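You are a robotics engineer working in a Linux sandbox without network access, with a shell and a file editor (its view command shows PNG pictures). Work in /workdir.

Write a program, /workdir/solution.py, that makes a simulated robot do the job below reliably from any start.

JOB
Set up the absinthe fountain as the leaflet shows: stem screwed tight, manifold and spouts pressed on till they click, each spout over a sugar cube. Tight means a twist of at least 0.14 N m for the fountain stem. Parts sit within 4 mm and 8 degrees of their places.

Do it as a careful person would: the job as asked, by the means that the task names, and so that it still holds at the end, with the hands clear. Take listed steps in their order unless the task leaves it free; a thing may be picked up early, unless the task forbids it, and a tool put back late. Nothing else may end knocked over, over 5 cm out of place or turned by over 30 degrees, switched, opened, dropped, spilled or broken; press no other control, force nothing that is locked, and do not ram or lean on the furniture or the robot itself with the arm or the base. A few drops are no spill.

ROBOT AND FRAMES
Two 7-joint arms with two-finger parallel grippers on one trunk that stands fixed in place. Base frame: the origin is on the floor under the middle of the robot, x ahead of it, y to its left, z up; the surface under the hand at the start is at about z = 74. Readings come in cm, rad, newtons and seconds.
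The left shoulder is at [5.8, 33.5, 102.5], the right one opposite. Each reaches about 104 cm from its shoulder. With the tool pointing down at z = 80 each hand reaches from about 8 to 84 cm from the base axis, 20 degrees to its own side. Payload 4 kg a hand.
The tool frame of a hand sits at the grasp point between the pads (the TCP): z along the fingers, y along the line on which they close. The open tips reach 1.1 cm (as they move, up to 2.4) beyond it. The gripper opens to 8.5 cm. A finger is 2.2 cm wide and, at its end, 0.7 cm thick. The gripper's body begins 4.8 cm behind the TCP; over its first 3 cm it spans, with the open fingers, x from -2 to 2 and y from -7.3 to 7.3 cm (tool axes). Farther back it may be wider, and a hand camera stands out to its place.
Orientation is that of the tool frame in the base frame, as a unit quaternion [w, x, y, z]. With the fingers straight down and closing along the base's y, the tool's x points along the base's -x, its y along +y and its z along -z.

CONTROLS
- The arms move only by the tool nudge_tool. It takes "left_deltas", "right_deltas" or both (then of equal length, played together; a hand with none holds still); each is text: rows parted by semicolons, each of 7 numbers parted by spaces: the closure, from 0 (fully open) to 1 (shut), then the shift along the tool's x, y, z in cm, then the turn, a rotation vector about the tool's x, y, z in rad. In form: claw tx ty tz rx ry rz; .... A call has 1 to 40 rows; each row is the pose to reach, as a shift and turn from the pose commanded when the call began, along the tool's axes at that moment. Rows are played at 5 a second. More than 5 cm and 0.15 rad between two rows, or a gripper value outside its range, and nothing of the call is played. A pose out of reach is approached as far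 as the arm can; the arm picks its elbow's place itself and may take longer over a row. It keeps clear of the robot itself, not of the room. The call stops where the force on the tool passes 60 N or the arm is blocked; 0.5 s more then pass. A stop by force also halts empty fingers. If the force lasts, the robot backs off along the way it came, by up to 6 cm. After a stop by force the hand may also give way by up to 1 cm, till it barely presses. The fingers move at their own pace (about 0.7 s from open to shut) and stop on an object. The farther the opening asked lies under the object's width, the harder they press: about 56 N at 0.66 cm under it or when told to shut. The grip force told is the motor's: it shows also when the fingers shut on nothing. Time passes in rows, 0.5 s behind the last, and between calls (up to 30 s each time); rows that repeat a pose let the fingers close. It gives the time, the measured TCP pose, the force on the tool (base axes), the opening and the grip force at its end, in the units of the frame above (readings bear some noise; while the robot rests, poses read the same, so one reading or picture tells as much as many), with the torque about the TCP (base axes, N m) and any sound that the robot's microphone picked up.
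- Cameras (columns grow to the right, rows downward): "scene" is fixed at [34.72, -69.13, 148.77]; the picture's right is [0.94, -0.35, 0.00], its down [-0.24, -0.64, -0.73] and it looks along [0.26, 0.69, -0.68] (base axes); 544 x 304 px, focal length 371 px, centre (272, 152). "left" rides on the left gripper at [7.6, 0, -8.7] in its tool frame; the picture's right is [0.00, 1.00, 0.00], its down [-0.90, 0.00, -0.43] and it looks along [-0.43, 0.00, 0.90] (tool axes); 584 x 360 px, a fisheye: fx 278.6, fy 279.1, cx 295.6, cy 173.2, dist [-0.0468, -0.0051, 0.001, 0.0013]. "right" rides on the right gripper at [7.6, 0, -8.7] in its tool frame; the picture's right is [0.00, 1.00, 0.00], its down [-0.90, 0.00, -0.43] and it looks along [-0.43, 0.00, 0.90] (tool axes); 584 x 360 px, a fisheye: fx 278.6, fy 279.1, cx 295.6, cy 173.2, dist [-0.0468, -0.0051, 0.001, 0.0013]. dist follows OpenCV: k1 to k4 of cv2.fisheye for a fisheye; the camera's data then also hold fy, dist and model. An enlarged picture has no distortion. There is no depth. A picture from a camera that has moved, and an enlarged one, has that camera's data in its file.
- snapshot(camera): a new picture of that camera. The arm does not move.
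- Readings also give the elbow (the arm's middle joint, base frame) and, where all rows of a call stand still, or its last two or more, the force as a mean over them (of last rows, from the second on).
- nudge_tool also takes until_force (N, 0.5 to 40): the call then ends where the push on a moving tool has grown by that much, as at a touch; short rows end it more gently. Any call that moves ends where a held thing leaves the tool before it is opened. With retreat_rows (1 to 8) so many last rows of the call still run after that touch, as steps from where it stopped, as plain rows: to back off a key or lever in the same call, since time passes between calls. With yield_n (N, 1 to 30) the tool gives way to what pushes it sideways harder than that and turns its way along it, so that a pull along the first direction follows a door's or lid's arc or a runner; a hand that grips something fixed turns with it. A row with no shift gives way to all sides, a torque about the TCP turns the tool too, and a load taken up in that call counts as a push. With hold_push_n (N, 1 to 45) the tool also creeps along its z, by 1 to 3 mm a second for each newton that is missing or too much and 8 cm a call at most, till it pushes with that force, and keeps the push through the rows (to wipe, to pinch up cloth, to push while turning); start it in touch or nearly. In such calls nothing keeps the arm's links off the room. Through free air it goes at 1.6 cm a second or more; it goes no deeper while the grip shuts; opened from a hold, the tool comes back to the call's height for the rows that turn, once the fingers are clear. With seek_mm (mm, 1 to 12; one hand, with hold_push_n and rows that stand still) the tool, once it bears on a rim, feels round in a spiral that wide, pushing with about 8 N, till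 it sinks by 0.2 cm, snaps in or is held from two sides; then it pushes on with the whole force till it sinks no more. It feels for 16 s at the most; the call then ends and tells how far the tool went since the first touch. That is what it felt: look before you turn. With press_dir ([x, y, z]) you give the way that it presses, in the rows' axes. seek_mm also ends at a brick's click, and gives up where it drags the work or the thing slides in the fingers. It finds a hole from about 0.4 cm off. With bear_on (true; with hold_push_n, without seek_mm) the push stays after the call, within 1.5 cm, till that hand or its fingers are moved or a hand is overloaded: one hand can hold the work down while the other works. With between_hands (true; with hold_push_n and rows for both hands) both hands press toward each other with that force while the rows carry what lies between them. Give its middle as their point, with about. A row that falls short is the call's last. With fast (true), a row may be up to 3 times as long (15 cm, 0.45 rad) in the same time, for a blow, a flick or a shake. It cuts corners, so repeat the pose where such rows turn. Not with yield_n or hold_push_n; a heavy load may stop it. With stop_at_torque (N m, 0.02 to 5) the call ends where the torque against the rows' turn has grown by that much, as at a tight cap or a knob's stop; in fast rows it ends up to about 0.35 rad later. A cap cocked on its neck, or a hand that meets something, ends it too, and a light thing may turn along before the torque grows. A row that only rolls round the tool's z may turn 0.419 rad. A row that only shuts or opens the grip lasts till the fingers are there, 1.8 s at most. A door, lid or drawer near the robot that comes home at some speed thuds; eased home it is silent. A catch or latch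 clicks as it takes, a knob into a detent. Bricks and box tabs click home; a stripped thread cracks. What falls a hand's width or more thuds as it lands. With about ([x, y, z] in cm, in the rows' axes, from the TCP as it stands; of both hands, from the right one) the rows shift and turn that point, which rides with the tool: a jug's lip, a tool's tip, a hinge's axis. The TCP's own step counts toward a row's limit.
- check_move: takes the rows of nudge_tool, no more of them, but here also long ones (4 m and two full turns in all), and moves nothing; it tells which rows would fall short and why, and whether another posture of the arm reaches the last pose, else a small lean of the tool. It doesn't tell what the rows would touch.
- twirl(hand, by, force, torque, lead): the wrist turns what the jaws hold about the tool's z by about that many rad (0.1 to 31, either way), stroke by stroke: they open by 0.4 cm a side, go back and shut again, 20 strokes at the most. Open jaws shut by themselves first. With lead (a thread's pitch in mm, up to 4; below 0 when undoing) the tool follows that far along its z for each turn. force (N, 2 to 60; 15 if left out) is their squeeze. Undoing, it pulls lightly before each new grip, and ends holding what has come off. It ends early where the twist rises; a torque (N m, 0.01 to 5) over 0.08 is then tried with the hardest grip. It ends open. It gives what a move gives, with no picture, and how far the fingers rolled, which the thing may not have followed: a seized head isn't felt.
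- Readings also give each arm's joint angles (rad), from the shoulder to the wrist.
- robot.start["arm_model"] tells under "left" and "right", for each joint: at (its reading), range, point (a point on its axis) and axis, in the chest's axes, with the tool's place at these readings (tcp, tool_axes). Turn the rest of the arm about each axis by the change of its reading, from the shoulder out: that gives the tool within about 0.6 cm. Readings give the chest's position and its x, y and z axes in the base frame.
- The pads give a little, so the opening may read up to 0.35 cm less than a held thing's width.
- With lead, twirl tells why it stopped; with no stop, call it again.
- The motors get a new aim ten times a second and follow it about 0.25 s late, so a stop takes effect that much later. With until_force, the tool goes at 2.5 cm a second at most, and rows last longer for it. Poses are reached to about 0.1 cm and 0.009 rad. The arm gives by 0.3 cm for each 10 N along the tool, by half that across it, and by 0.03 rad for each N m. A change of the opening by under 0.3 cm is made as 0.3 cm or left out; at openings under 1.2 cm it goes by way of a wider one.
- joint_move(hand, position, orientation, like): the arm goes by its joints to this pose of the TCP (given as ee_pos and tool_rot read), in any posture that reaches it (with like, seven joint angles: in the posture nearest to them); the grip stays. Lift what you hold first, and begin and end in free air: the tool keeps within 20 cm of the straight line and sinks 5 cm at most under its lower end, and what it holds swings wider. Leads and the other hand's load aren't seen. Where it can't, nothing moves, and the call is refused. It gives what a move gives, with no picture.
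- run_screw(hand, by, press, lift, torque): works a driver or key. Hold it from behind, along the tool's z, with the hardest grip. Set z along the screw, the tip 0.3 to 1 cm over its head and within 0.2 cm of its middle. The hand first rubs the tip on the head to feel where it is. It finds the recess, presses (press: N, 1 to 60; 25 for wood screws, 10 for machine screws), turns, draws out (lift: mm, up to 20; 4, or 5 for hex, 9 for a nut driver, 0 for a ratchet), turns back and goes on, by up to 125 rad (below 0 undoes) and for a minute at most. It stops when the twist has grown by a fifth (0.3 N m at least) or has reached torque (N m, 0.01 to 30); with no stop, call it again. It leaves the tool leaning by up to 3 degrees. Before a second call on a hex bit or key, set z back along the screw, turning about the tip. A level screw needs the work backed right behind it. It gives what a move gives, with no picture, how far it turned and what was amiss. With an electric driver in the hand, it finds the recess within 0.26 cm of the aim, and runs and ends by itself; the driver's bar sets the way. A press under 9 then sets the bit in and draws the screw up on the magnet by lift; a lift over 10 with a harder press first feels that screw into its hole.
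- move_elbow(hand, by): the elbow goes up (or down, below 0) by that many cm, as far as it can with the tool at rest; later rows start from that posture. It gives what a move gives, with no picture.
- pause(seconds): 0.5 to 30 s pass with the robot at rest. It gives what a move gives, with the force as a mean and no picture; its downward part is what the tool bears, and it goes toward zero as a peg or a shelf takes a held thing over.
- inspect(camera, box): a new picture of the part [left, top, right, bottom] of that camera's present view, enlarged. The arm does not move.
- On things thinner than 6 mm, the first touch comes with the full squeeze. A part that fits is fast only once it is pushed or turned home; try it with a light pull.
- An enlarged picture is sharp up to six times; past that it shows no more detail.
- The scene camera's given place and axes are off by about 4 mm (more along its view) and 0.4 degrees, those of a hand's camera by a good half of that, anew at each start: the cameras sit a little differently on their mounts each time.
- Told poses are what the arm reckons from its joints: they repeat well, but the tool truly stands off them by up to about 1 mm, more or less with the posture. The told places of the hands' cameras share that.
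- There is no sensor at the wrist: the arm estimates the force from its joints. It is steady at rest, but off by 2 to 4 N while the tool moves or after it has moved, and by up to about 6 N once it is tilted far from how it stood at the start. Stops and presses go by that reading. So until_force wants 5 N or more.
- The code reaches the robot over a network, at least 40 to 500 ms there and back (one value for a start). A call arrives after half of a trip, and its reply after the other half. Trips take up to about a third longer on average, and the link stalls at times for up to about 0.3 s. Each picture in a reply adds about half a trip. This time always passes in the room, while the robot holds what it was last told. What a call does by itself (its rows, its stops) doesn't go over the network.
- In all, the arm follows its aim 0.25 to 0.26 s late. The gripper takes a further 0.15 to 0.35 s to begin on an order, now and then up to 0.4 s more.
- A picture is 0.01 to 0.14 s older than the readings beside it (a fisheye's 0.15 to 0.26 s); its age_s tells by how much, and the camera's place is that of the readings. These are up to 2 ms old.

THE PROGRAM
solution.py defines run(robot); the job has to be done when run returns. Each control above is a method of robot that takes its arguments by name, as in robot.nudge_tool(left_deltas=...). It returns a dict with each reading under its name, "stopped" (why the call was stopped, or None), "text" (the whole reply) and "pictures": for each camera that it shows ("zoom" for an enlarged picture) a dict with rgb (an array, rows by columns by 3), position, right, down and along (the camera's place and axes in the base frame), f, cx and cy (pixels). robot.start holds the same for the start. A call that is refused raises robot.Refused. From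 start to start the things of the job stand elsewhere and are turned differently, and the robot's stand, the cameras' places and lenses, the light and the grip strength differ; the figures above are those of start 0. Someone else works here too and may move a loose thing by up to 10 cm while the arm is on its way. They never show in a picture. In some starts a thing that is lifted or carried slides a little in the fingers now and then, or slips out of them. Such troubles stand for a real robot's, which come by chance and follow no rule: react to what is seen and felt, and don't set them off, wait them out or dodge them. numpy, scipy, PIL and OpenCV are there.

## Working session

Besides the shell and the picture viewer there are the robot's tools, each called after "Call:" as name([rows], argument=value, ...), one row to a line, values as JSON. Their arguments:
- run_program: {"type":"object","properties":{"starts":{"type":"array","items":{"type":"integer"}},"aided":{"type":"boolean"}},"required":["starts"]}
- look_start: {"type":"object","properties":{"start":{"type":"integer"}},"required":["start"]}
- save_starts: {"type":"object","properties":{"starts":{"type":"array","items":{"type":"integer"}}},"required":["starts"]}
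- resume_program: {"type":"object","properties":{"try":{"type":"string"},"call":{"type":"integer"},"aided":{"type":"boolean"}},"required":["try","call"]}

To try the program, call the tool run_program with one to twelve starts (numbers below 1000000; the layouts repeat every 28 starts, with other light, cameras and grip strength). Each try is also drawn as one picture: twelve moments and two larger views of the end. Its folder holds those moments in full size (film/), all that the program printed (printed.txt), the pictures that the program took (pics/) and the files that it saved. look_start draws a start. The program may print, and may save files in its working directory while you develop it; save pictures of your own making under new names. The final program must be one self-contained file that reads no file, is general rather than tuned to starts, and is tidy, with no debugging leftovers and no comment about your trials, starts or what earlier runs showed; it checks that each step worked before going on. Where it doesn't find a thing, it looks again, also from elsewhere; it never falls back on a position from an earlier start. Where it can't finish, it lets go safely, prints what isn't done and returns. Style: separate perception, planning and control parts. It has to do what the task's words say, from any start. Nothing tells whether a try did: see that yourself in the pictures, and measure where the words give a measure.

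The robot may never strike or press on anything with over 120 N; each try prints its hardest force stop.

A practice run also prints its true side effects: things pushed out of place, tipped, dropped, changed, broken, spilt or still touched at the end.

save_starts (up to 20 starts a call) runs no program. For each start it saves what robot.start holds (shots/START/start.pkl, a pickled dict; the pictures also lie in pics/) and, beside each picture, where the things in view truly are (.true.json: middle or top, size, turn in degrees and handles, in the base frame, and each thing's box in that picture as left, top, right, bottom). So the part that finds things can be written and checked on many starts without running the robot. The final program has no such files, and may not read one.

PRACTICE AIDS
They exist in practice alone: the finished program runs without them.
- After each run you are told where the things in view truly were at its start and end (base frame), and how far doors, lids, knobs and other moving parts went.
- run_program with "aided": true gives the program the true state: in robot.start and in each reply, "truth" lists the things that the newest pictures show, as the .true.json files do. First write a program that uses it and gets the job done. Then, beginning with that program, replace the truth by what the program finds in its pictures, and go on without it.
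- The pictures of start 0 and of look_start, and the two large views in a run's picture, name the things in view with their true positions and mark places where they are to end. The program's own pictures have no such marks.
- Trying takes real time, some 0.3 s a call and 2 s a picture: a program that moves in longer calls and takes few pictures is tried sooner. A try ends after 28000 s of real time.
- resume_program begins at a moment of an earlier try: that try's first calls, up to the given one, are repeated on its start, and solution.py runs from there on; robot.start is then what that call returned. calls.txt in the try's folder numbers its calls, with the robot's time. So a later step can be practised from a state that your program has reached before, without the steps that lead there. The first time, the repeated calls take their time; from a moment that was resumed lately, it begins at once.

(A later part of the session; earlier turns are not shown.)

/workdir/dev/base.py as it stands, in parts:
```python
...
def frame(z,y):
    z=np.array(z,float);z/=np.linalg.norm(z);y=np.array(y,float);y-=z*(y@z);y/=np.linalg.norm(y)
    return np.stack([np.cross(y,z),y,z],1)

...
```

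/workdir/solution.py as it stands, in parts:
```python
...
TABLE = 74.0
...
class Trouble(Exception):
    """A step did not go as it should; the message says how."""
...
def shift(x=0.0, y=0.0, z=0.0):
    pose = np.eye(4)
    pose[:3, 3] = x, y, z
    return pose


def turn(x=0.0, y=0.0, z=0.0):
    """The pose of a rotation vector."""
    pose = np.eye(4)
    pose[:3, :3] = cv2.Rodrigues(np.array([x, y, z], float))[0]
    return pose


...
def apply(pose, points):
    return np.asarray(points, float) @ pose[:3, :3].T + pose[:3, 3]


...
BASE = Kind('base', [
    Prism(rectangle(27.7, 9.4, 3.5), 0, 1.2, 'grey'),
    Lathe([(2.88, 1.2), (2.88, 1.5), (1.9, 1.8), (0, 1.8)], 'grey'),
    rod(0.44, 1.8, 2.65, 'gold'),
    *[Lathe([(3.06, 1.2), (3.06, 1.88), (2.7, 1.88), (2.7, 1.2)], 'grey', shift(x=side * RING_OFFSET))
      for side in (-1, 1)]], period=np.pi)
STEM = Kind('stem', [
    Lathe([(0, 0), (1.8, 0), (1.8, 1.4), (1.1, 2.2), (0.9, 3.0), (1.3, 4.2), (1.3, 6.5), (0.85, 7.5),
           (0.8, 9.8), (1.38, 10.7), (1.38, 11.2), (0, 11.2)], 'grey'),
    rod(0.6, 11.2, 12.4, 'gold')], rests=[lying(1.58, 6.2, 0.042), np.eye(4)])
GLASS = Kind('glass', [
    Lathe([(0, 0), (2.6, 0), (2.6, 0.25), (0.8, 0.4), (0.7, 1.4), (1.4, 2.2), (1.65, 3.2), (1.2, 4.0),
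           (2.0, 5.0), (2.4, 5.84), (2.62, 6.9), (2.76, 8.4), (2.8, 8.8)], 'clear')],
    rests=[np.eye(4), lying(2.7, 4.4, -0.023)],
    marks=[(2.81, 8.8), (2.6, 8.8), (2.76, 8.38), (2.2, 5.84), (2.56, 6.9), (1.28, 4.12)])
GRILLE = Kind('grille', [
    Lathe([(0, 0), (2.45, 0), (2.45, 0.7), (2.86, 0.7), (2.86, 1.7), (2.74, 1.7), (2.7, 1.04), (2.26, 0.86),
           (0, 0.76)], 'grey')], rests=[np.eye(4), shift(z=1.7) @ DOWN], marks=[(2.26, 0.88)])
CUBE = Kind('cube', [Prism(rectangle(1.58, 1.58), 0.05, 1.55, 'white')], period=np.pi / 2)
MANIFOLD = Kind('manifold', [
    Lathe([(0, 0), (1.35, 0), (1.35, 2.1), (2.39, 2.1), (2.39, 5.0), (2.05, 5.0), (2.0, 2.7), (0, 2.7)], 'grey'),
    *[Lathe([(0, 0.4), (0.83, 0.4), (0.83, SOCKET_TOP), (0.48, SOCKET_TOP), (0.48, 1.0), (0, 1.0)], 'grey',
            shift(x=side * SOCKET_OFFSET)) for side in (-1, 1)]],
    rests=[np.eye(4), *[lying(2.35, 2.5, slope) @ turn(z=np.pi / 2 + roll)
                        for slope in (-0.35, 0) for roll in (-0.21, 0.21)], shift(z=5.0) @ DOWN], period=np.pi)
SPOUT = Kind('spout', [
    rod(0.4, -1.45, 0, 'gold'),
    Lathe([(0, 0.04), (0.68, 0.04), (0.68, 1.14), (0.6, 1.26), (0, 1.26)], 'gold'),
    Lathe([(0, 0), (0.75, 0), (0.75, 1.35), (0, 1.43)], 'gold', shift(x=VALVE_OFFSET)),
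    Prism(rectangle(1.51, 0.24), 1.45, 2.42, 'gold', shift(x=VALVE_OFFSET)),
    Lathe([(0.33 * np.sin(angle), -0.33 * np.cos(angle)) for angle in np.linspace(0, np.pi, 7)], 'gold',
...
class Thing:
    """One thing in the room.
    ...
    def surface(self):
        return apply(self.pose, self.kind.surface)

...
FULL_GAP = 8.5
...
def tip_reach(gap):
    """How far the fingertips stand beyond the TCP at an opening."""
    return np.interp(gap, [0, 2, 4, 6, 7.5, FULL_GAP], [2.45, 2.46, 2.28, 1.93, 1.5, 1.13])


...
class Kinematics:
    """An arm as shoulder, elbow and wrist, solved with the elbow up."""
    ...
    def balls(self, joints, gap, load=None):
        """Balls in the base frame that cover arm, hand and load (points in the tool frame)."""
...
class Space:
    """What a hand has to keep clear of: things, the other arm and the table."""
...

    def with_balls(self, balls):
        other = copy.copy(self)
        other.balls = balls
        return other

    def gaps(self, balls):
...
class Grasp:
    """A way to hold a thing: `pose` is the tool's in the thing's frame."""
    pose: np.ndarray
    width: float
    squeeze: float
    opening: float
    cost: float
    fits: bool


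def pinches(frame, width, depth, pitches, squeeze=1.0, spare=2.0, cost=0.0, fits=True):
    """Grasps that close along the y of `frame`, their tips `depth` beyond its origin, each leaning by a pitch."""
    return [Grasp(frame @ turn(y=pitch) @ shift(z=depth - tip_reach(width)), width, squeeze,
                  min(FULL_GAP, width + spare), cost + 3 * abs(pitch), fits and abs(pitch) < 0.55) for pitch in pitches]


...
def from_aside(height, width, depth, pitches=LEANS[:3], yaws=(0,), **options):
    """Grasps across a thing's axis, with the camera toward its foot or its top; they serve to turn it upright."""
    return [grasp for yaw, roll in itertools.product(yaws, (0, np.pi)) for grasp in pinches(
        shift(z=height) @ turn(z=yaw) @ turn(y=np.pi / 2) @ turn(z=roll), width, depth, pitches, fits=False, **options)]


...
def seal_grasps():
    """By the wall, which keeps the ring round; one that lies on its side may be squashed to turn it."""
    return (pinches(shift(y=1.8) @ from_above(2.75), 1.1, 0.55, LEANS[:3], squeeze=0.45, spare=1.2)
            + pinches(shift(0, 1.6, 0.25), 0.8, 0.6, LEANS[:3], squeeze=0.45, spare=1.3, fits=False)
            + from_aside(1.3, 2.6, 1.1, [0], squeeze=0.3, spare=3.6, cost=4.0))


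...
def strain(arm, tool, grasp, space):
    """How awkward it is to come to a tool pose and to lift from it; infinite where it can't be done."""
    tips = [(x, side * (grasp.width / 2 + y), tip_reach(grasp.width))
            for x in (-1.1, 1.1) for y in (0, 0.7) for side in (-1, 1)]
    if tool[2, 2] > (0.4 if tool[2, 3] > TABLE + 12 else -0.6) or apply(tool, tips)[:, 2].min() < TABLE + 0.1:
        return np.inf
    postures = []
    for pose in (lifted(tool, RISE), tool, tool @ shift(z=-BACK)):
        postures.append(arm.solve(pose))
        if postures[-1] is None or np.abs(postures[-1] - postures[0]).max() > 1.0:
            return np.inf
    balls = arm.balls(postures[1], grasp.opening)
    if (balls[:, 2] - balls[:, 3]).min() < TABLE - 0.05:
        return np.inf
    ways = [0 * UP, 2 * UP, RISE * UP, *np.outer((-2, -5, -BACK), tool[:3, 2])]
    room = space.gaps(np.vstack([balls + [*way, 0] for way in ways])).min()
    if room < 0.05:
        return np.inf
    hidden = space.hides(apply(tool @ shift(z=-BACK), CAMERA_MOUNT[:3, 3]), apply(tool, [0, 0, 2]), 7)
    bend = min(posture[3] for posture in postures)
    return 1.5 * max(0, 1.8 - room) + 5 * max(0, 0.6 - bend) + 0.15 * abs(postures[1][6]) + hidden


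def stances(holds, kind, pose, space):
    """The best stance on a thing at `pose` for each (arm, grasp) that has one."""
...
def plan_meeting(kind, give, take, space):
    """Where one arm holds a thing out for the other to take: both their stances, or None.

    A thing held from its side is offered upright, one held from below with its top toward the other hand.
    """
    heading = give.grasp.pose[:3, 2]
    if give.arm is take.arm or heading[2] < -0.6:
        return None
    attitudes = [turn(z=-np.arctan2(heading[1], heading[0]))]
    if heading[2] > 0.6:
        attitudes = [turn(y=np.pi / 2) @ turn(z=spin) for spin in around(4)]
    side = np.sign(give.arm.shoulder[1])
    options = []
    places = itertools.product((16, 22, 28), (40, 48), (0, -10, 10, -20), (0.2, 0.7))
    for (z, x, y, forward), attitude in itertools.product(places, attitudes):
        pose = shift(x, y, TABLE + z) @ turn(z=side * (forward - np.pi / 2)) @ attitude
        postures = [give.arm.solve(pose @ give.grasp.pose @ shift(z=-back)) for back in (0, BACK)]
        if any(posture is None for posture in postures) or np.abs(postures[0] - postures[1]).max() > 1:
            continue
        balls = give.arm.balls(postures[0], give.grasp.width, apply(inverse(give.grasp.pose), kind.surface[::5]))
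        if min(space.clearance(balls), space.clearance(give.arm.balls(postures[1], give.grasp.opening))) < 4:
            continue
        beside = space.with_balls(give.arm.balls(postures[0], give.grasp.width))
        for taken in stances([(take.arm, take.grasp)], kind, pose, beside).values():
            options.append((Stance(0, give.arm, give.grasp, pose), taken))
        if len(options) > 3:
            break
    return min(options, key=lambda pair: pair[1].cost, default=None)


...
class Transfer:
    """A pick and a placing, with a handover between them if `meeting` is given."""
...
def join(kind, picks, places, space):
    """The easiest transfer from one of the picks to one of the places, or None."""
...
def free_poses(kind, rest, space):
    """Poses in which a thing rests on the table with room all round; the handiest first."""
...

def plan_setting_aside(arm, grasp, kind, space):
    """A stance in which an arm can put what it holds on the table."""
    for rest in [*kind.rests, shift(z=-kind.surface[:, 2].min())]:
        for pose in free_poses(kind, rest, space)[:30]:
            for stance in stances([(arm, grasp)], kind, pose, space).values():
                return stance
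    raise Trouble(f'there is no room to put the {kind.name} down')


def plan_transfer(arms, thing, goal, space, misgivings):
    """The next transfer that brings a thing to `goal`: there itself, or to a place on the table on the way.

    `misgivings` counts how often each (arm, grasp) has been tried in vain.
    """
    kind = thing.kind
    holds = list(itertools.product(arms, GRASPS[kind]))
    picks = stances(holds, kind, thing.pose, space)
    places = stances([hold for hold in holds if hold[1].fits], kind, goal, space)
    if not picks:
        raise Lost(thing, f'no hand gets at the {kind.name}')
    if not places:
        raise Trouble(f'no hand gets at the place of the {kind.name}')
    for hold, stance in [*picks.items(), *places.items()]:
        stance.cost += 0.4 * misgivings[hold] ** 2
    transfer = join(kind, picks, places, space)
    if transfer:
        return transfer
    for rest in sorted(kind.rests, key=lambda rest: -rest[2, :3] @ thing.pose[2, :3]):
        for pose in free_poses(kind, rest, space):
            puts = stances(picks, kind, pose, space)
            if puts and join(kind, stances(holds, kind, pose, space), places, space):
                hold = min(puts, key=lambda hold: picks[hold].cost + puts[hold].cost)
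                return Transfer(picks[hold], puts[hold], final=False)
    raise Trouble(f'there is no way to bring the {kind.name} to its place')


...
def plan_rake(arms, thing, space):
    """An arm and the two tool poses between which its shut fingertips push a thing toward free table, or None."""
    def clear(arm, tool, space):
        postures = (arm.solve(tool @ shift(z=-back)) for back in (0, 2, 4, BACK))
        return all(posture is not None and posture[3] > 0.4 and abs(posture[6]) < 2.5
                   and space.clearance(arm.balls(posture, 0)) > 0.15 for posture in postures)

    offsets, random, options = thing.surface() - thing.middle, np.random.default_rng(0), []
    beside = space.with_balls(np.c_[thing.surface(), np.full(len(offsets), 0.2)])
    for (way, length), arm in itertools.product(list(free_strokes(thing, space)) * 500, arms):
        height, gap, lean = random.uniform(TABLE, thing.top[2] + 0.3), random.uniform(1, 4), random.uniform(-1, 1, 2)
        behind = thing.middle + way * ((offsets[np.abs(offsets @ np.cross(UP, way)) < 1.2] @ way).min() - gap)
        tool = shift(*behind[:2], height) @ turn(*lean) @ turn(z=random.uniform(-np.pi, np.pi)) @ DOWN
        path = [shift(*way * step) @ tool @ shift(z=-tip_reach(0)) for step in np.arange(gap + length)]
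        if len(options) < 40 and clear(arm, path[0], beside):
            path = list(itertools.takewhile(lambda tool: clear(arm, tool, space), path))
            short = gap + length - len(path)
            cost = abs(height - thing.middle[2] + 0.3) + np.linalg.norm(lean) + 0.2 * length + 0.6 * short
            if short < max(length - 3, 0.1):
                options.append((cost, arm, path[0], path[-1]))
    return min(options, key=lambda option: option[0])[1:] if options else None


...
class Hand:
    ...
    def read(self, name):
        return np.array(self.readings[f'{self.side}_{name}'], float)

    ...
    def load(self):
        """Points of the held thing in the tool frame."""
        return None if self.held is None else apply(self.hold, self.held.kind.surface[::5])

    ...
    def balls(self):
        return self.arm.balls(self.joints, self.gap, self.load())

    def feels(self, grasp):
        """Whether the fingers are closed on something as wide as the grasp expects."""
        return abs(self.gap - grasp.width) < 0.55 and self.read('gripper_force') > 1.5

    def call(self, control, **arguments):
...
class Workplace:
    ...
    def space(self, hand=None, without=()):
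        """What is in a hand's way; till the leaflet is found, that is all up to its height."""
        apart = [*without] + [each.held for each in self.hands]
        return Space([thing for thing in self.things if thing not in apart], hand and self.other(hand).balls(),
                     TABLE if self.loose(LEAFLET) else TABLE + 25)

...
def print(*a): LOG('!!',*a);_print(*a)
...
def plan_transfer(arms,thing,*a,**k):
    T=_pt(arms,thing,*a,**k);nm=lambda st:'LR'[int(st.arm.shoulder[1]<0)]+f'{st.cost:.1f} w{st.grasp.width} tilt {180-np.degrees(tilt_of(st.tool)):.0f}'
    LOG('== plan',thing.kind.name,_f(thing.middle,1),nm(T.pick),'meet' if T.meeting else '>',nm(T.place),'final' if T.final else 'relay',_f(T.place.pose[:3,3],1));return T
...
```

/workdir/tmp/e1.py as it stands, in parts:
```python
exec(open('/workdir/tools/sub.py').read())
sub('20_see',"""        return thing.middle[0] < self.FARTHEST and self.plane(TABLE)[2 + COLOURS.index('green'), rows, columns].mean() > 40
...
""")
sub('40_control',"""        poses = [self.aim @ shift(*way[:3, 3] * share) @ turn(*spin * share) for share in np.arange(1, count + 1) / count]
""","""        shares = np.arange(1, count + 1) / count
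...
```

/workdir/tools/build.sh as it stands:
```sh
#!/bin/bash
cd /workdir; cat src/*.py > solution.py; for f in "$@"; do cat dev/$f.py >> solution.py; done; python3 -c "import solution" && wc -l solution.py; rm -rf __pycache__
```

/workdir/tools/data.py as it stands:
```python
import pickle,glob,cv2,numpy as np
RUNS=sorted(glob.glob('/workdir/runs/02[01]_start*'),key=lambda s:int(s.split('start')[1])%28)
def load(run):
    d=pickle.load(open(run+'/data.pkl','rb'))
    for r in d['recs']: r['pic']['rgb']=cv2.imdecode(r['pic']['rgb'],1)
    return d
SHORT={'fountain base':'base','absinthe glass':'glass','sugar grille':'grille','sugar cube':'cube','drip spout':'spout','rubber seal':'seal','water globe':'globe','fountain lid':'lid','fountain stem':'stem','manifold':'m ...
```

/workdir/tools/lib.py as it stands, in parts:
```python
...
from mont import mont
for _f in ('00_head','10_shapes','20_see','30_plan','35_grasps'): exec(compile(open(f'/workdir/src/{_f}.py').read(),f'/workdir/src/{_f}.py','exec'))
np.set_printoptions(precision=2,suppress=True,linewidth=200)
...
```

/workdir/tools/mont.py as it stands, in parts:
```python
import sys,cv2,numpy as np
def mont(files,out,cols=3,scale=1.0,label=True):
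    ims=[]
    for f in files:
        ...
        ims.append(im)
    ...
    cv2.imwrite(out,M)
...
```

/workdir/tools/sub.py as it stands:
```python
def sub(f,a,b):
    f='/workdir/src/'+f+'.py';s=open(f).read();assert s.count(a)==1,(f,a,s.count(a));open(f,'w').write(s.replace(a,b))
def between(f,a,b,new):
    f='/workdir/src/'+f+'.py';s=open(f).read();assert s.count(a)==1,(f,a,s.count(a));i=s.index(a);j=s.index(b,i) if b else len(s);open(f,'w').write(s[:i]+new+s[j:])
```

```bash
cd /workdir; cat src/10_shapes.py | sed -n 30,278p
```

```text
    def __init__(self, profile, colour, frame=np.eye(4)):
        self.profile, self.colour, self.frame = np.array(profile, float), colour, frame

    def contains(self, points):
        return within(self.profile, np.hypot(points[..., 0], points[..., 1]), points[..., 2])

    def skin(self, spacing):
        """Points of the surface and their normals."""
        rings = []
        for (r, z), (dr, dz) in zip(*spread_along(self.profile, spacing)):
            points, outward = circle(r, z, spacing)
            rings.append((points, dz * outward - [0, 0, dr]))
        return [np.vstack(column) for column in zip(*rings)]

    def edges(self, eye, spacing):
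        """Creases and outline as seen from `eye`: points, tangents and normals."""
        found = []
        sides = unit(np.diff(self.profile, axis=0))
        for (r, z), before, after in zip(self.profile[1:], sides, sides[1:]):
            if before @ after < 0.8:
                points, outward = circle(r, z, spacing)
                dr, dz = unit(before + after)
                found.append((points, np.cross(UP, outward), dz * outward - [0, 0, dr]))
        places, sides = spread_along(self.profile, spacing)
        (r, z), (dr, dz) = places.T, sides.T
        cosine = (r + dr * (eye[2] - z) / np.maximum(dz, 1e-6)) / (np.hypot(*eye[:2]) + 1e-6)
        grazed = (np.abs(cosine) < 1) & (dz > 0.2)
        for sign in (-1, 1):
            angle = np.arctan2(eye[1], eye[0]) + sign * np.arccos(np.clip(cosine, -1, 1))
            outward = np.c_[np.cos(angle), np.sin(angle), 0 * angle]
            points = r[:, None] * outward + np.outer(z, UP)
            normals = dz[:, None] * outward - np.outer(dr, UP)
            found.append((points[grazed], unit(np.cross(normals, eye - points))[grazed], normals[grazed]))
        return [np.vstack(column) for column in zip(*found)]


class Prism:
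    """An upright prism; its outline (x, y) runs anticlockwise."""

    def __init__(self, outline, bottom, top, colour, frame=np.eye(4)):
        self.outline, self.bottom, self.top = np.array(outline, float), bottom, top
        self.colour, self.frame = colour, frame
        self.loop = np.c_[np.vstack([self.outline, self.outline[:1]]), np.zeros(len(outline) + 1)]

    def contains(self, points):
        x, y, z = np.moveaxis(points, -1, 0)
        return within(self.outline, x, y) & (z > self.bottom) & (z < self.top)

    def skin(self, spacing):
        low, high = self.outline.min(axis=0), self.outline.max(axis=0)
        x, y = np.meshgrid(*[spread_along(np.array([[a], [b]]), spacing)[0] for a, b in zip(low, high)])
        face = np.c_[x.ravel(), y.ravel(), 0 * x.ravel()][within(self.outline, x, y).ravel()]
        found = [(face + z * UP, 0 * face + side * UP) for z, side in ((self.bottom, -1), (self.top, 1))]
        wall, along = spread_along(self.loop, spacing)
        for z in spread_along(np.array([[self.bottom], [self.top]]), spacing)[0]:
            found.append((wall + z * UP, np.cross(along, UP)))
        return [np.vstack(column) for column in zip(*found)]

    def edges(self, eye, spacing):
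        """The creases, which are the same from any `eye`: points, tangents and normals."""
        wall, along = spread_along(self.loop, spacing)
        found = [(wall + z * UP, along, unit(np.cross(along, UP) + side * UP))
                 for z, side in ((self.bottom, -1), (self.top, 1))]
        sides = unit(np.diff(self.loop, axis=0))
        for corner, before, after in zip(self.loop, np.roll(sides, 1, axis=0), sides):
            if before @ after < 0.5:
                points, up = spread_along(corner + np.outer([self.bottom, self.top], UP), spacing)
                found.append((points, up, np.cross(unit(before + after), up)))
        return [np.vstack(column) for column in zip(*found)]


def rod(radius, bottom, top, colour, frame=np.eye(4), bevel=0.04):
    return Lathe([(0, bottom + bevel), (radius - bevel, bottom + bevel), (radius, bottom + 3 * bevel),
                  (radius, top - 3 * bevel), (radius - bevel, top - bevel), (0, top - bevel)], colour, frame)


def pipe(start, end, radius, colour):
    way = np.subtract(end, start)
    slant = np.arctan2(way[0], way[2])
    return Lathe([(radius, 0), (radius, np.linalg.norm(way))], colour, shift(*start) @ turn(y=slant))


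def rectangle(length, width, corner=0.0):
    if not corner:
        return np.array([(1, -1), (1, 1), (-1, 1), (-1, -1)]) * [length / 2, width / 2]
    return [(x + corner * np.cos(angle), y + corner * np.sin(angle))
            for k, (x, y) in enumerate(rectangle(length - 2 * corner, width - 2 * corner))
            for angle in (k - 1 + np.linspace(0, 1, 6)) * np.pi / 2]


class Kind:
    """The shape that things of one kind share.

    `rests` are the poses in which such a thing stays put at the origin of a level
    surface, the usual one first; `period` is the turn about its own z after
    which it looks the same (0 for a round thing); `marks` are circles (r, z)
    that show on it besides its edges.
    """

    def __init__(self, name, solids, rests=(np.eye(4),), period=0.0, marks=()):
        self.name, self.solids, self.rests, self.period, self.marks = name, solids, rests, period, marks
        self.surface = np.vstack([apply(solid.frame, solid.skin(0.6)[0]) for solid in solids])
        low, high = self.surface.min(axis=0), self.surface.max(axis=0)
        self.middle = (low + high) / 2
        self.radius = np.linalg.norm(self.surface - self.middle, axis=1).max()
        self.spacing = 0.08 + 0.03 * self.radius
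        self.colour = solids[0].colour
        self.least_score = 0.42 if self.colour == 'grey' else 0.33

    def seen(self, points, normals, eye):
        """Which of these points of its own the shape does not hide from `eye`."""
        reach = np.r_[0, np.geomspace(0.08, min(2 * self.radius, 12), 36)]
        rays = (points + 0.05 * normals)[:, None] + unit(eye - points)[:, None] * reach[:, None]
        hidden = np.zeros(len(points), bool)
        for solid in self.solids:
            if solid.colour != 'clear':
                hidden |= solid.contains(apply(inverse(solid.frame), rays)).any(axis=1)
        return ~hidden

    def edges(self, pose, eye):
        """The edges that show from `eye`: points, tangents and weights, in the base frame."""
        eye = apply(inverse(pose), eye)
        found = []
        for solid in self.solids:
            points, tangents, normals = solid.edges(apply(inverse(solid.frame), eye), self.spacing)
            axes = solid.frame[:3, :3].T
            weights = np.full(len(points), 0.25 if solid.colour == 'clear' else 1.0)
            if solid.colour == 'grey':
                # Metal that does not face upward mirrors the table and hardly shows against it.
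                weights = np.interp(normals @ axes @ pose[2, :3], [-0.3, 0.4], [0.25, 1.0])
            found.append(np.c_[apply(solid.frame, points), tangents @ axes, normals @ axes, weights])
        for radius, z in self.marks:
            points, outward = circle(radius, z, self.spacing)
            found.append(np.c_[points, np.cross(UP, outward), 0 * points + UP, np.ones(len(points))])
        found = np.vstack(found)
        found = found[self.seen(found[:, :3], found[:, 6:9], eye)]
        return apply(pose, found[:, :3]), found[:, 3:6] @ pose[:3, :3].T, found[:, 9]

    def patches(self, pose, eye):
        """Points of the faces that show from `eye`, by their colour."""
        eye, found = apply(inverse(pose), eye), {}
        for solid in self.solids:
            if solid.colour != 'clear':
                points, normals = solid.skin(2.5 * self.spacing)
                points, normals = apply(solid.frame, points), normals @ solid.frame[:3, :3].T
                facing = np.sum(normals * unit(eye - points), axis=1) > 0.55
                if solid.colour == 'grey':
                    facing &= normals @ pose[2, :3] > 0.7
                points = points[facing][self.seen(points[facing], normals[facing], eye)]
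                found.setdefault(solid.colour, []).append(apply(pose, points))
        return {colour: np.vstack(points) for colour, points in found.items()}


def lying(height, middle, slope=0.0):
    """The rest of a round thing on its side: the point `middle` of its axis is at `height`."""
    return shift(z=height) @ turn(y=np.pi / 2 + slope) @ shift(z=-middle)


BASE_TOP, RING_OFFSET, SOCKET_OFFSET, SOCKET_TOP, VALVE_OFFSET, BLOCK_TOP = 1.2, 9.7, 3.4, 2.62, 3.62, 2.0

BASE = Kind('base', [
    Prism(rectangle(27.7, 9.4, 3.5), 0, 1.2, 'grey'),
    Lathe([(2.88, 1.2), (2.88, 1.5), (1.9, 1.8), (0, 1.8)], 'grey'),
    rod(0.44, 1.8, 2.65, 'gold'),
    *[Lathe([(3.06, 1.2), (3.06, 1.88), (2.7, 1.88), (2.7, 1.2)], 'grey', shift(x=side * RING_OFFSET))
      for side in (-1, 1)]], period=np.pi)
STEM = Kind('stem', [
    Lathe([(0, 0), (1.8, 0), (1.8, 1.4), (1.1, 2.2), (0.9, 3.0), (1.3, 4.2), (1.3, 6.5), (0.85, 7.5),
           (0.8, 9.8), (1.38, 10.7), (1.38, 11.2), (0, 11.2)], 'grey'),
    rod(0.6, 11.2, 12.4, 'gold')], rests=[lying(1.58, 6.2, 0.042), np.eye(4)])
GLASS = Kind('glass', [
    Lathe([(0, 0), (2.6, 0), (2.6, 0.25), (0.8, 0.4), (0.7, 1.4), (1.4, 2.2), (1.65, 3.2), (1.2, 4.0),
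           (2.0, 5.0), (2.4, 5.84), (2.62, 6.9), (2.76, 8.4), (2.8, 8.8)], 'clear')],
    rests=[np.eye(4), lying(2.7, 4.4, -0.023)],
    marks=[(2.81, 8.8), (2.6, 8.8), (2.76, 8.38), (2.2, 5.84), (2.56, 6.9), (1.28, 4.12)])
GRILLE = Kind('grille', [
    Lathe([(0, 0), (2.45, 0), (2.45, 0.7), (2.86, 0.7), (2.86, 1.7), (2.74, 1.7), (2.7, 1.04), (2.26, 0.86),
           (0, 0.76)], 'grey')], rests=[np.eye(4), shift(z=1.7) @ DOWN], marks=[(2.26, 0.88)])
CUBE = Kind('cube', [Prism(rectangle(1.58, 1.58), 0.05, 1.55, 'white')], period=np.pi / 2)
MANIFOLD = Kind('manifold', [
    Lathe([(0, 0), (1.35, 0), (1.35, 2.1), (2.39, 2.1), (2.39, 5.0), (2.05, 5.0), (2.0, 2.7), (0, 2.7)], 'grey'),
    *[Lathe([(0, 0.4), (0.83, 0.4), (0.83, SOCKET_TOP), (0.48, SOCKET_TOP), (0.48, 1.0), (0, 1.0)], 'grey',
            shift(x=side * SOCKET_OFFSET)) for side in (-1, 1)]],
    rests=[np.eye(4), *[lying(2.35, 2.5, slope) @ turn(z=np.pi / 2 + roll)
                        for slope in (-0.35, 0) for roll in (-0.21, 0.21)], shift(z=5.0) @ DOWN], period=np.pi)
SPOUT = Kind('spout', [
    rod(0.4, -1.45, 0, 'gold'),
    Lathe([(0, 0.04), (0.68, 0.04), (0.68, 1.14), (0.6, 1.26), (0, 1.26)], 'gold'),
    Lathe([(0, 0), (0.75, 0), (0.75, 1.35), (0, 1.43)], 'gold', shift(x=VALVE_OFFSET)),
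    Prism(rectangle(1.51, 0.24), 1.45, 2.42, 'gold', shift(x=VALVE_OFFSET)),
    Lathe([(0.33 * np.sin(angle), -0.33 * np.cos(angle)) for angle in np.linspace(0, np.pi, 7)], 'gold',
          shift(6.4, 0, -0.13) @ turn(x=np.pi / 2)),
    *[pipe(a, b, 0.33, 'gold') for a, b in itertools.pairwise(
        [(0.7, 0, 0.65), (5.62, 0, 0.65), (6.01, 0, 0.55), (6.3, 0, 0.26), (6.4, 0, -0.13), (6.4, 0, -1.1)])]],
    rests=[shift(z=0.75) @ turn(x=side * np.pi / 2) @ shift(-3.125, 0, -0.475) for side in (1, -1)],
    period=2 * np.pi)
SEAL = Kind('seal', [
    Lathe([(1.6, 0), (2.0, 0), (2.0, 2.5), (2.4, 2.5), (2.4, 3.0), (1.65, 3.0), (1.56, 2.72), (1.6, 0)], 'red')],
    rests=[np.eye(4), lying(2.2, 1.5, -0.197), shift(z=3.0) @ DOWN])
GLOBE = Kind('globe', [
    Lathe([(0, 0), (1.4, 0), (1.4, 2.1), (3.0, 2.6), (4.2, 3.8), (4.7, 5.5), (4.4, 7.4), (3.5, 8.9),
           (2.8, 9.45), (2.8, 11.0)], 'clear')],
    rests=[np.eye(4), lying(4.6, 5.5, -0.68)], marks=[(2.82, 11.0), (2.56, 11.0), (2.5, 9.64)])
LID = Kind('lid', [
    Lathe([(0, 0), (2.4, 0), (2.4, 0.8), (2.9, 0.8), (2.9, 1.1), (1.8, 1.7), (0.45, 2.1), (0.45, 2.8),
           (0.9, 2.8), (0.9, 3.7), (0.5, 4.0), (0, 4.1)], 'grey')], rests=[np.eye(4), lying(1.71, 2.05, 0.656)])
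BLOCK = Kind('block', [
    Prism(rectangle(15, 4.4), 0, BLOCK_TOP, 'wood', shift(y=1.2)),
    *[Prism(rectangle(1.6, 2.4), 0, 1.6, 'wood', shift(side * 5.8, -2.2)) for side in (-1, 1)]],
    period=2 * np.pi)
LEAFLET = Kind('leaflet', [
    Prism(rectangle(42, 29.7), -0.3, 0, 'white', shift(y=-9.65) @ turn(x=1.1) @ shift(y=14.85))], period=2 * np.pi)


@dataclass(eq=False)
class Thing:
    """One thing in the room.

    It is `fitted` as part of the fountain, `missed` if not seen where it should be,
    and `upset` if it may have fallen.
    """
    kind: Kind
    pose: np.ndarray
    fitted: bool = False
    missed: bool = False
    upset: bool = False

    @property
    def middle(self):
        return apply(self.pose, self.kind.middle)

    @property
    def top(self):
        return np.array([*self.middle[:2], self.surface()[:, 2].max() - 0.8])

    def surface(self):
        return apply(self.pose, self.kind.surface)

    def covers(self, point):
        """Whether a point lies within the thing's outline as seen from above."""
        return np.linalg.norm(self.surface()[:, :2] - point[:2], axis=1).min() < 0.6

    def meets(self, other):
        return self.covers(other.middle) or other.covers(self.middle)

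    def resembles(self, other):
        return self.kind is other.kind and np.linalg.norm(self.middle - other.middle) < 1.5
```

```bash
cd /workdir; grep -l "seal" runs/04*/log.txt runs/03*/log.txt | while read f; do grep -A3 "sight_between_fingers seal.*tilt=\(7\|8\|9\|10\)[0-9]\." $f | grep " nudge " | cut -c1-120 | sed "s|^|$(dirname $f | cut -c6-) |" | head -6; done
```

```text
042_start89 #415 1097.1 r nudge  p=62.14 23.84 78.04 F=0.7 1.4 -1.7 g=1.29/25.1 
042_start89 #417 1099.5 r nudge  p=62.19 23.79 84.07 F=-1.2 1.4 -2.7 g=1.29/24.2 
043_start95 #585 1551.3 r nudge  p=69.04 6.31 77.34 F=-1.0 -0.9 1.0 g=3.97/50.7 
043_start95 #586 1552.6 r nudge  p=69.04 6.31 77.34 F=-1.1 -0.8 0.9 g=6.24/0.1 
043_start95 #648 1756.1 r nudge  p=69.90 4.88 77.54 F=1.8 0.4 2.9 g=3.97/50.8 
043_start95 #649 1757.3 r nudge  p=69.85 4.89 77.43 F=-0.5 -2.1 -0.9 g=6.21/0.0 
035_start57 #121 331.9 l nudge  p=39.09 3.98 77.31 F=-0.4 -0.6 0.8 g=3.24/1.9 
035_start57 #123 333.9 l nudge  p=39.07 4.08 83.28 F=-0.1 -1.1 -1.1 g=3.24/1.2 
035_start62 #279 728.5 l nudge  p=32.95 9.99 78.14 F=1.1 -1.0 -1.9 g=1.23/37.8 
035_start62 #281 730.9 l nudge  p=32.91 10.00 84.11 F=-0.2 0.0 -4.8 g=1.23/29.1 
036_start57 #115 264.5 l nudge  p=41.33 -3.04 78.11 F=-0.8 -1.5 1.5 g=1.24/27.9 
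036_start57 #117 266.3 l nudge  p=41.31 -3.01 84.09 F=-2.0 -2.0 -1.3 g=1.24/27.5 
036_start57 #350 839.8 l nudge  p=61.08 -19.55 79.30 F=-1.2 -2.4 3.0 g=3.05/26.1 
036_start57 #352 841.5 l nudge  p=61.04 -19.56 85.39 F=-0.3 -1.7 0.0 g=3.05/25.9 
036_start57 #444 1047.0 r nudge  p=51.48 -7.48 78.61 F=-0.6 0.1 0.2 g=2.57/1.1 
036_start57 #445 1048.4 r nudge  p=51.48 -7.48 78.60 F=-0.5 -0.2 -0.5 g=5.05/0.0 
```

```bash
cd /workdir; cat > tmp/ed.py <<'EOF'
exec(open('/workdir/tools/sub.py').read())
sub('35_grasps','''    """A way to hold a thing: `pose` is the tool's in the thing's frame."""
''','''    """A way to hold a thing: `pose` is the tool's in the thing's frame; a soft thing may `give` under the squeeze."""
''')
sub('35_grasps','''    cost: float
    fits: bool


def pinches(frame, width, depth, pitches, squeeze=1.0, spare=2.0, cost=0.0, fits=True):''','''    cost: float
    fits: bool
    give: float = 0.0


def pinches(frame, width, depth, pitches, squeeze=1.0, spare=2.0, cost=0.0, fits=True, give=0.0):''')
sub('35_grasps','''    return [Grasp(frame @ turn(y=pitch) @ shift(z=depth - tip_reach(width)), width, squeeze,
                  min(FULL_GAP, width + spare), cost + 3 * abs(pitch), fits and abs(pitch) < 0.55) for pitch in pitches]
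''','''    opening = min(FULL_GAP, width + spare)
    return [Grasp(frame @ turn(y=pitch) @ shift(z=depth - tip_reach(width - give)), width, squeeze, opening,
                  cost + 3 * abs(pitch), fits and abs(pitch) < 0.55, give) for pitch in pitches]
''')
sub('35_grasps','from_aside(1.3, 2.6, 1.1, [0], squeeze=0.3, spare=3.6, cost=4.0))','from_aside(1.3, 4.0, 1.1, [0], squeeze=1.7, spare=2.2, cost=4.0, give=1.4))')
sub('40_control','''        return abs(self.gap - grasp.width) < 0.55 and self.read('gripper_force') > 1.5
''','''        return -0.55 - grasp.give < self.gap - grasp.width < 0.55 and self.read('gripper_force') > 0.8
''')
sub('35_grasps','apply(tool, tips)[:, 2].min() < TABLE + 0.1:','apply(tool, tips)[:, 2].min() < space.floor + 0.1:')
sub('35_grasps','.min() < TABLE - 0.05:','.min() < space.floor - 0.05:')
sub('30_plan','''    def with_balls(self, balls):
        other = copy.copy(self)
        other.balls = balls
        return other
''','''    def but(self, **changes):
        """The same with other `balls` or another `floor`."""
        other = copy.copy(self)
        vars(other).update(changes)
        return other
''')
sub('35_grasps','space.with_balls(give.arm.balls(postures[0], give.grasp.width))','space.but(balls=give.arm.balls(postures[0], give.grasp.width))')
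sub('35_grasps','space.with_balls(np.c_[','space.but(balls=np.c_[')
between('35_grasps','def plan_setting_aside','def plan_transfer','''def puttings(holds, kind, rests, space):
    """Poses on the free table, each with the stances in which a thing can be put down there.

    Last come those in which the fingertips meet the table a little before the thing does.
    """
    for floor, rest in itertools.product((TABLE, TABLE - 0.6), rests):
        for pose in free_poses(kind, rest, space):
            puts = stances(holds, kind, pose, space.but(floor=floor))
            if puts:
                yield pose, puts


def plan_setting_aside(arm, grasp, kind, space):
    """A stance in which an arm can put what it holds on the table."""
    for _, puts in puttings([(arm, grasp)], kind, [*kind.rests, shift(z=-kind.surface[:, 2].min())], space):
        return puts[arm, grasp]
    raise Trouble(f'there is no room to put the {kind.name} down')


''')
between('35_grasps','    for rest in sorted(kind.rests, key',"    raise Trouble(f'there is no way",'''    rests = sorted(kind.rests, key=lambda rest: -rest[2, :3] @ thing.pose[2, :3])
    for pose, puts in puttings(picks, kind, rests, space):
        if join(kind, stances(holds, kind, pose, space), places, space):
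            hold = min(puts, key=lambda hold: picks[hold].cost + puts[hold].cost)
            return Transfer(picks[hold], puts[hold], final=False)
''')
EOF
python3 tmp/ed.py && tools/build.sh; awk 'length>120' solution.py; grep -n with_balls -r src dev tmp/*.py tools | head
cat > tmp/pb4.py <<'EOF'
exec(open('tools/lib.py').read())
import time
st=pickle.load(open('shots/1/start.pkl','rb'))
arms=[Kinematics(st['arm_model'][s],st['chest position']) for s in('left','right')]
rng=np.random.default_rng(int(sys.argv[1]))
steps=[(STEM,shift(z=1.8)),(GLASS,shift(9.7,0,1.2)),(GLASS,shift(-9.7,0,1.2)),(GRILLE,shift(9.7,0,9.3)),(GRILLE,shift(-9.7,0,9.3)),(CUBE,shift(9.7,0,10.05)),(CUBE,shift(-9.7,0,10.05)),(MANIFOLD,shift(z=12.85)),(SPOUT,shift(3.4,0,15.5))]
k=SPOUT;N=0;C=Counter()
while N<int(sys.argv[2]):
    B=shift(rng.uniform(46,70),rng.uniform(2,22),TABLE)@turn(z=rng.uniform(0,6.3))
    things=[Thing(BASE,B)]+[Thing(a,B@g) for a,g in steps];sp=Space(things);rest=k.rests[rng.integers(2)]
    P=B@shift(rng.uniform(-13,13),rng.uniform(-4.5,4.5),1.2)@turn(z=rng.uniform(0,6.3))@rest
    th=Thing(k,P);S=th.surface()
    if sp.tree.query(S[S[:,2]>75.55])[0].min()<0.3: continue
    N+=1;t=time.time()
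    try: T=plan_transfer(arms,th,B@turn(z=np.pi)@shift(3.4,0,15.5),sp,Counter());r='meet' if T.meeting else 'relay'
    except Trouble as e: r=str(e)
    C[r]+=1;print(r,round(time.time()-t,1),end='; ',flush=True)
print(C)
EOF
timeout 550 python3 tmp/pb4.py 1 24
```

```text
2147 solution.py
tmp/ed.py:27:sub('30_plan','''    def with_balls(self, balls):
tmp/ed.py:37:sub('35_grasps','space.with_balls(give.arm.balls(postures[0], give.grasp.width))','space.but(balls=give.arm.balls(postures[0], give.grasp.width))')
tmp/ed.py:38:sub('35_grasps','space.with_balls(np.c_[','space.but(balls=np.c_[')
relay 0.4; relay 0.2; relay 0.1; no hand gets at the spout 0.0; relay 0.1; no hand gets at the spout 0.0; no hand gets at the spout 0.0; meet 0.0; relay 0.4; no hand gets at the spout 0.0; meet 0.0; no hand gets at the spout 0.0; no hand gets at the spout 0.0; no hand gets at the spout 0.0; no hand gets at the spout 0.0; no hand gets at the spout 0.0; no hand gets at the spout 0.0; no hand gets at the spout 0.0; no hand gets at the spout 0.0; no hand gets at the spout 0.0; no hand gets at the spout 0.0; no hand gets at the spout 0.0; no hand gets at the spout 0.0; meet 0.1; Counter({'no hand gets at the spout': 16, 'relay': 5, 'meet': 3})
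```

```bash
cd /workdir; tools/build.sh debug
```

```text
2232 solution.py
```

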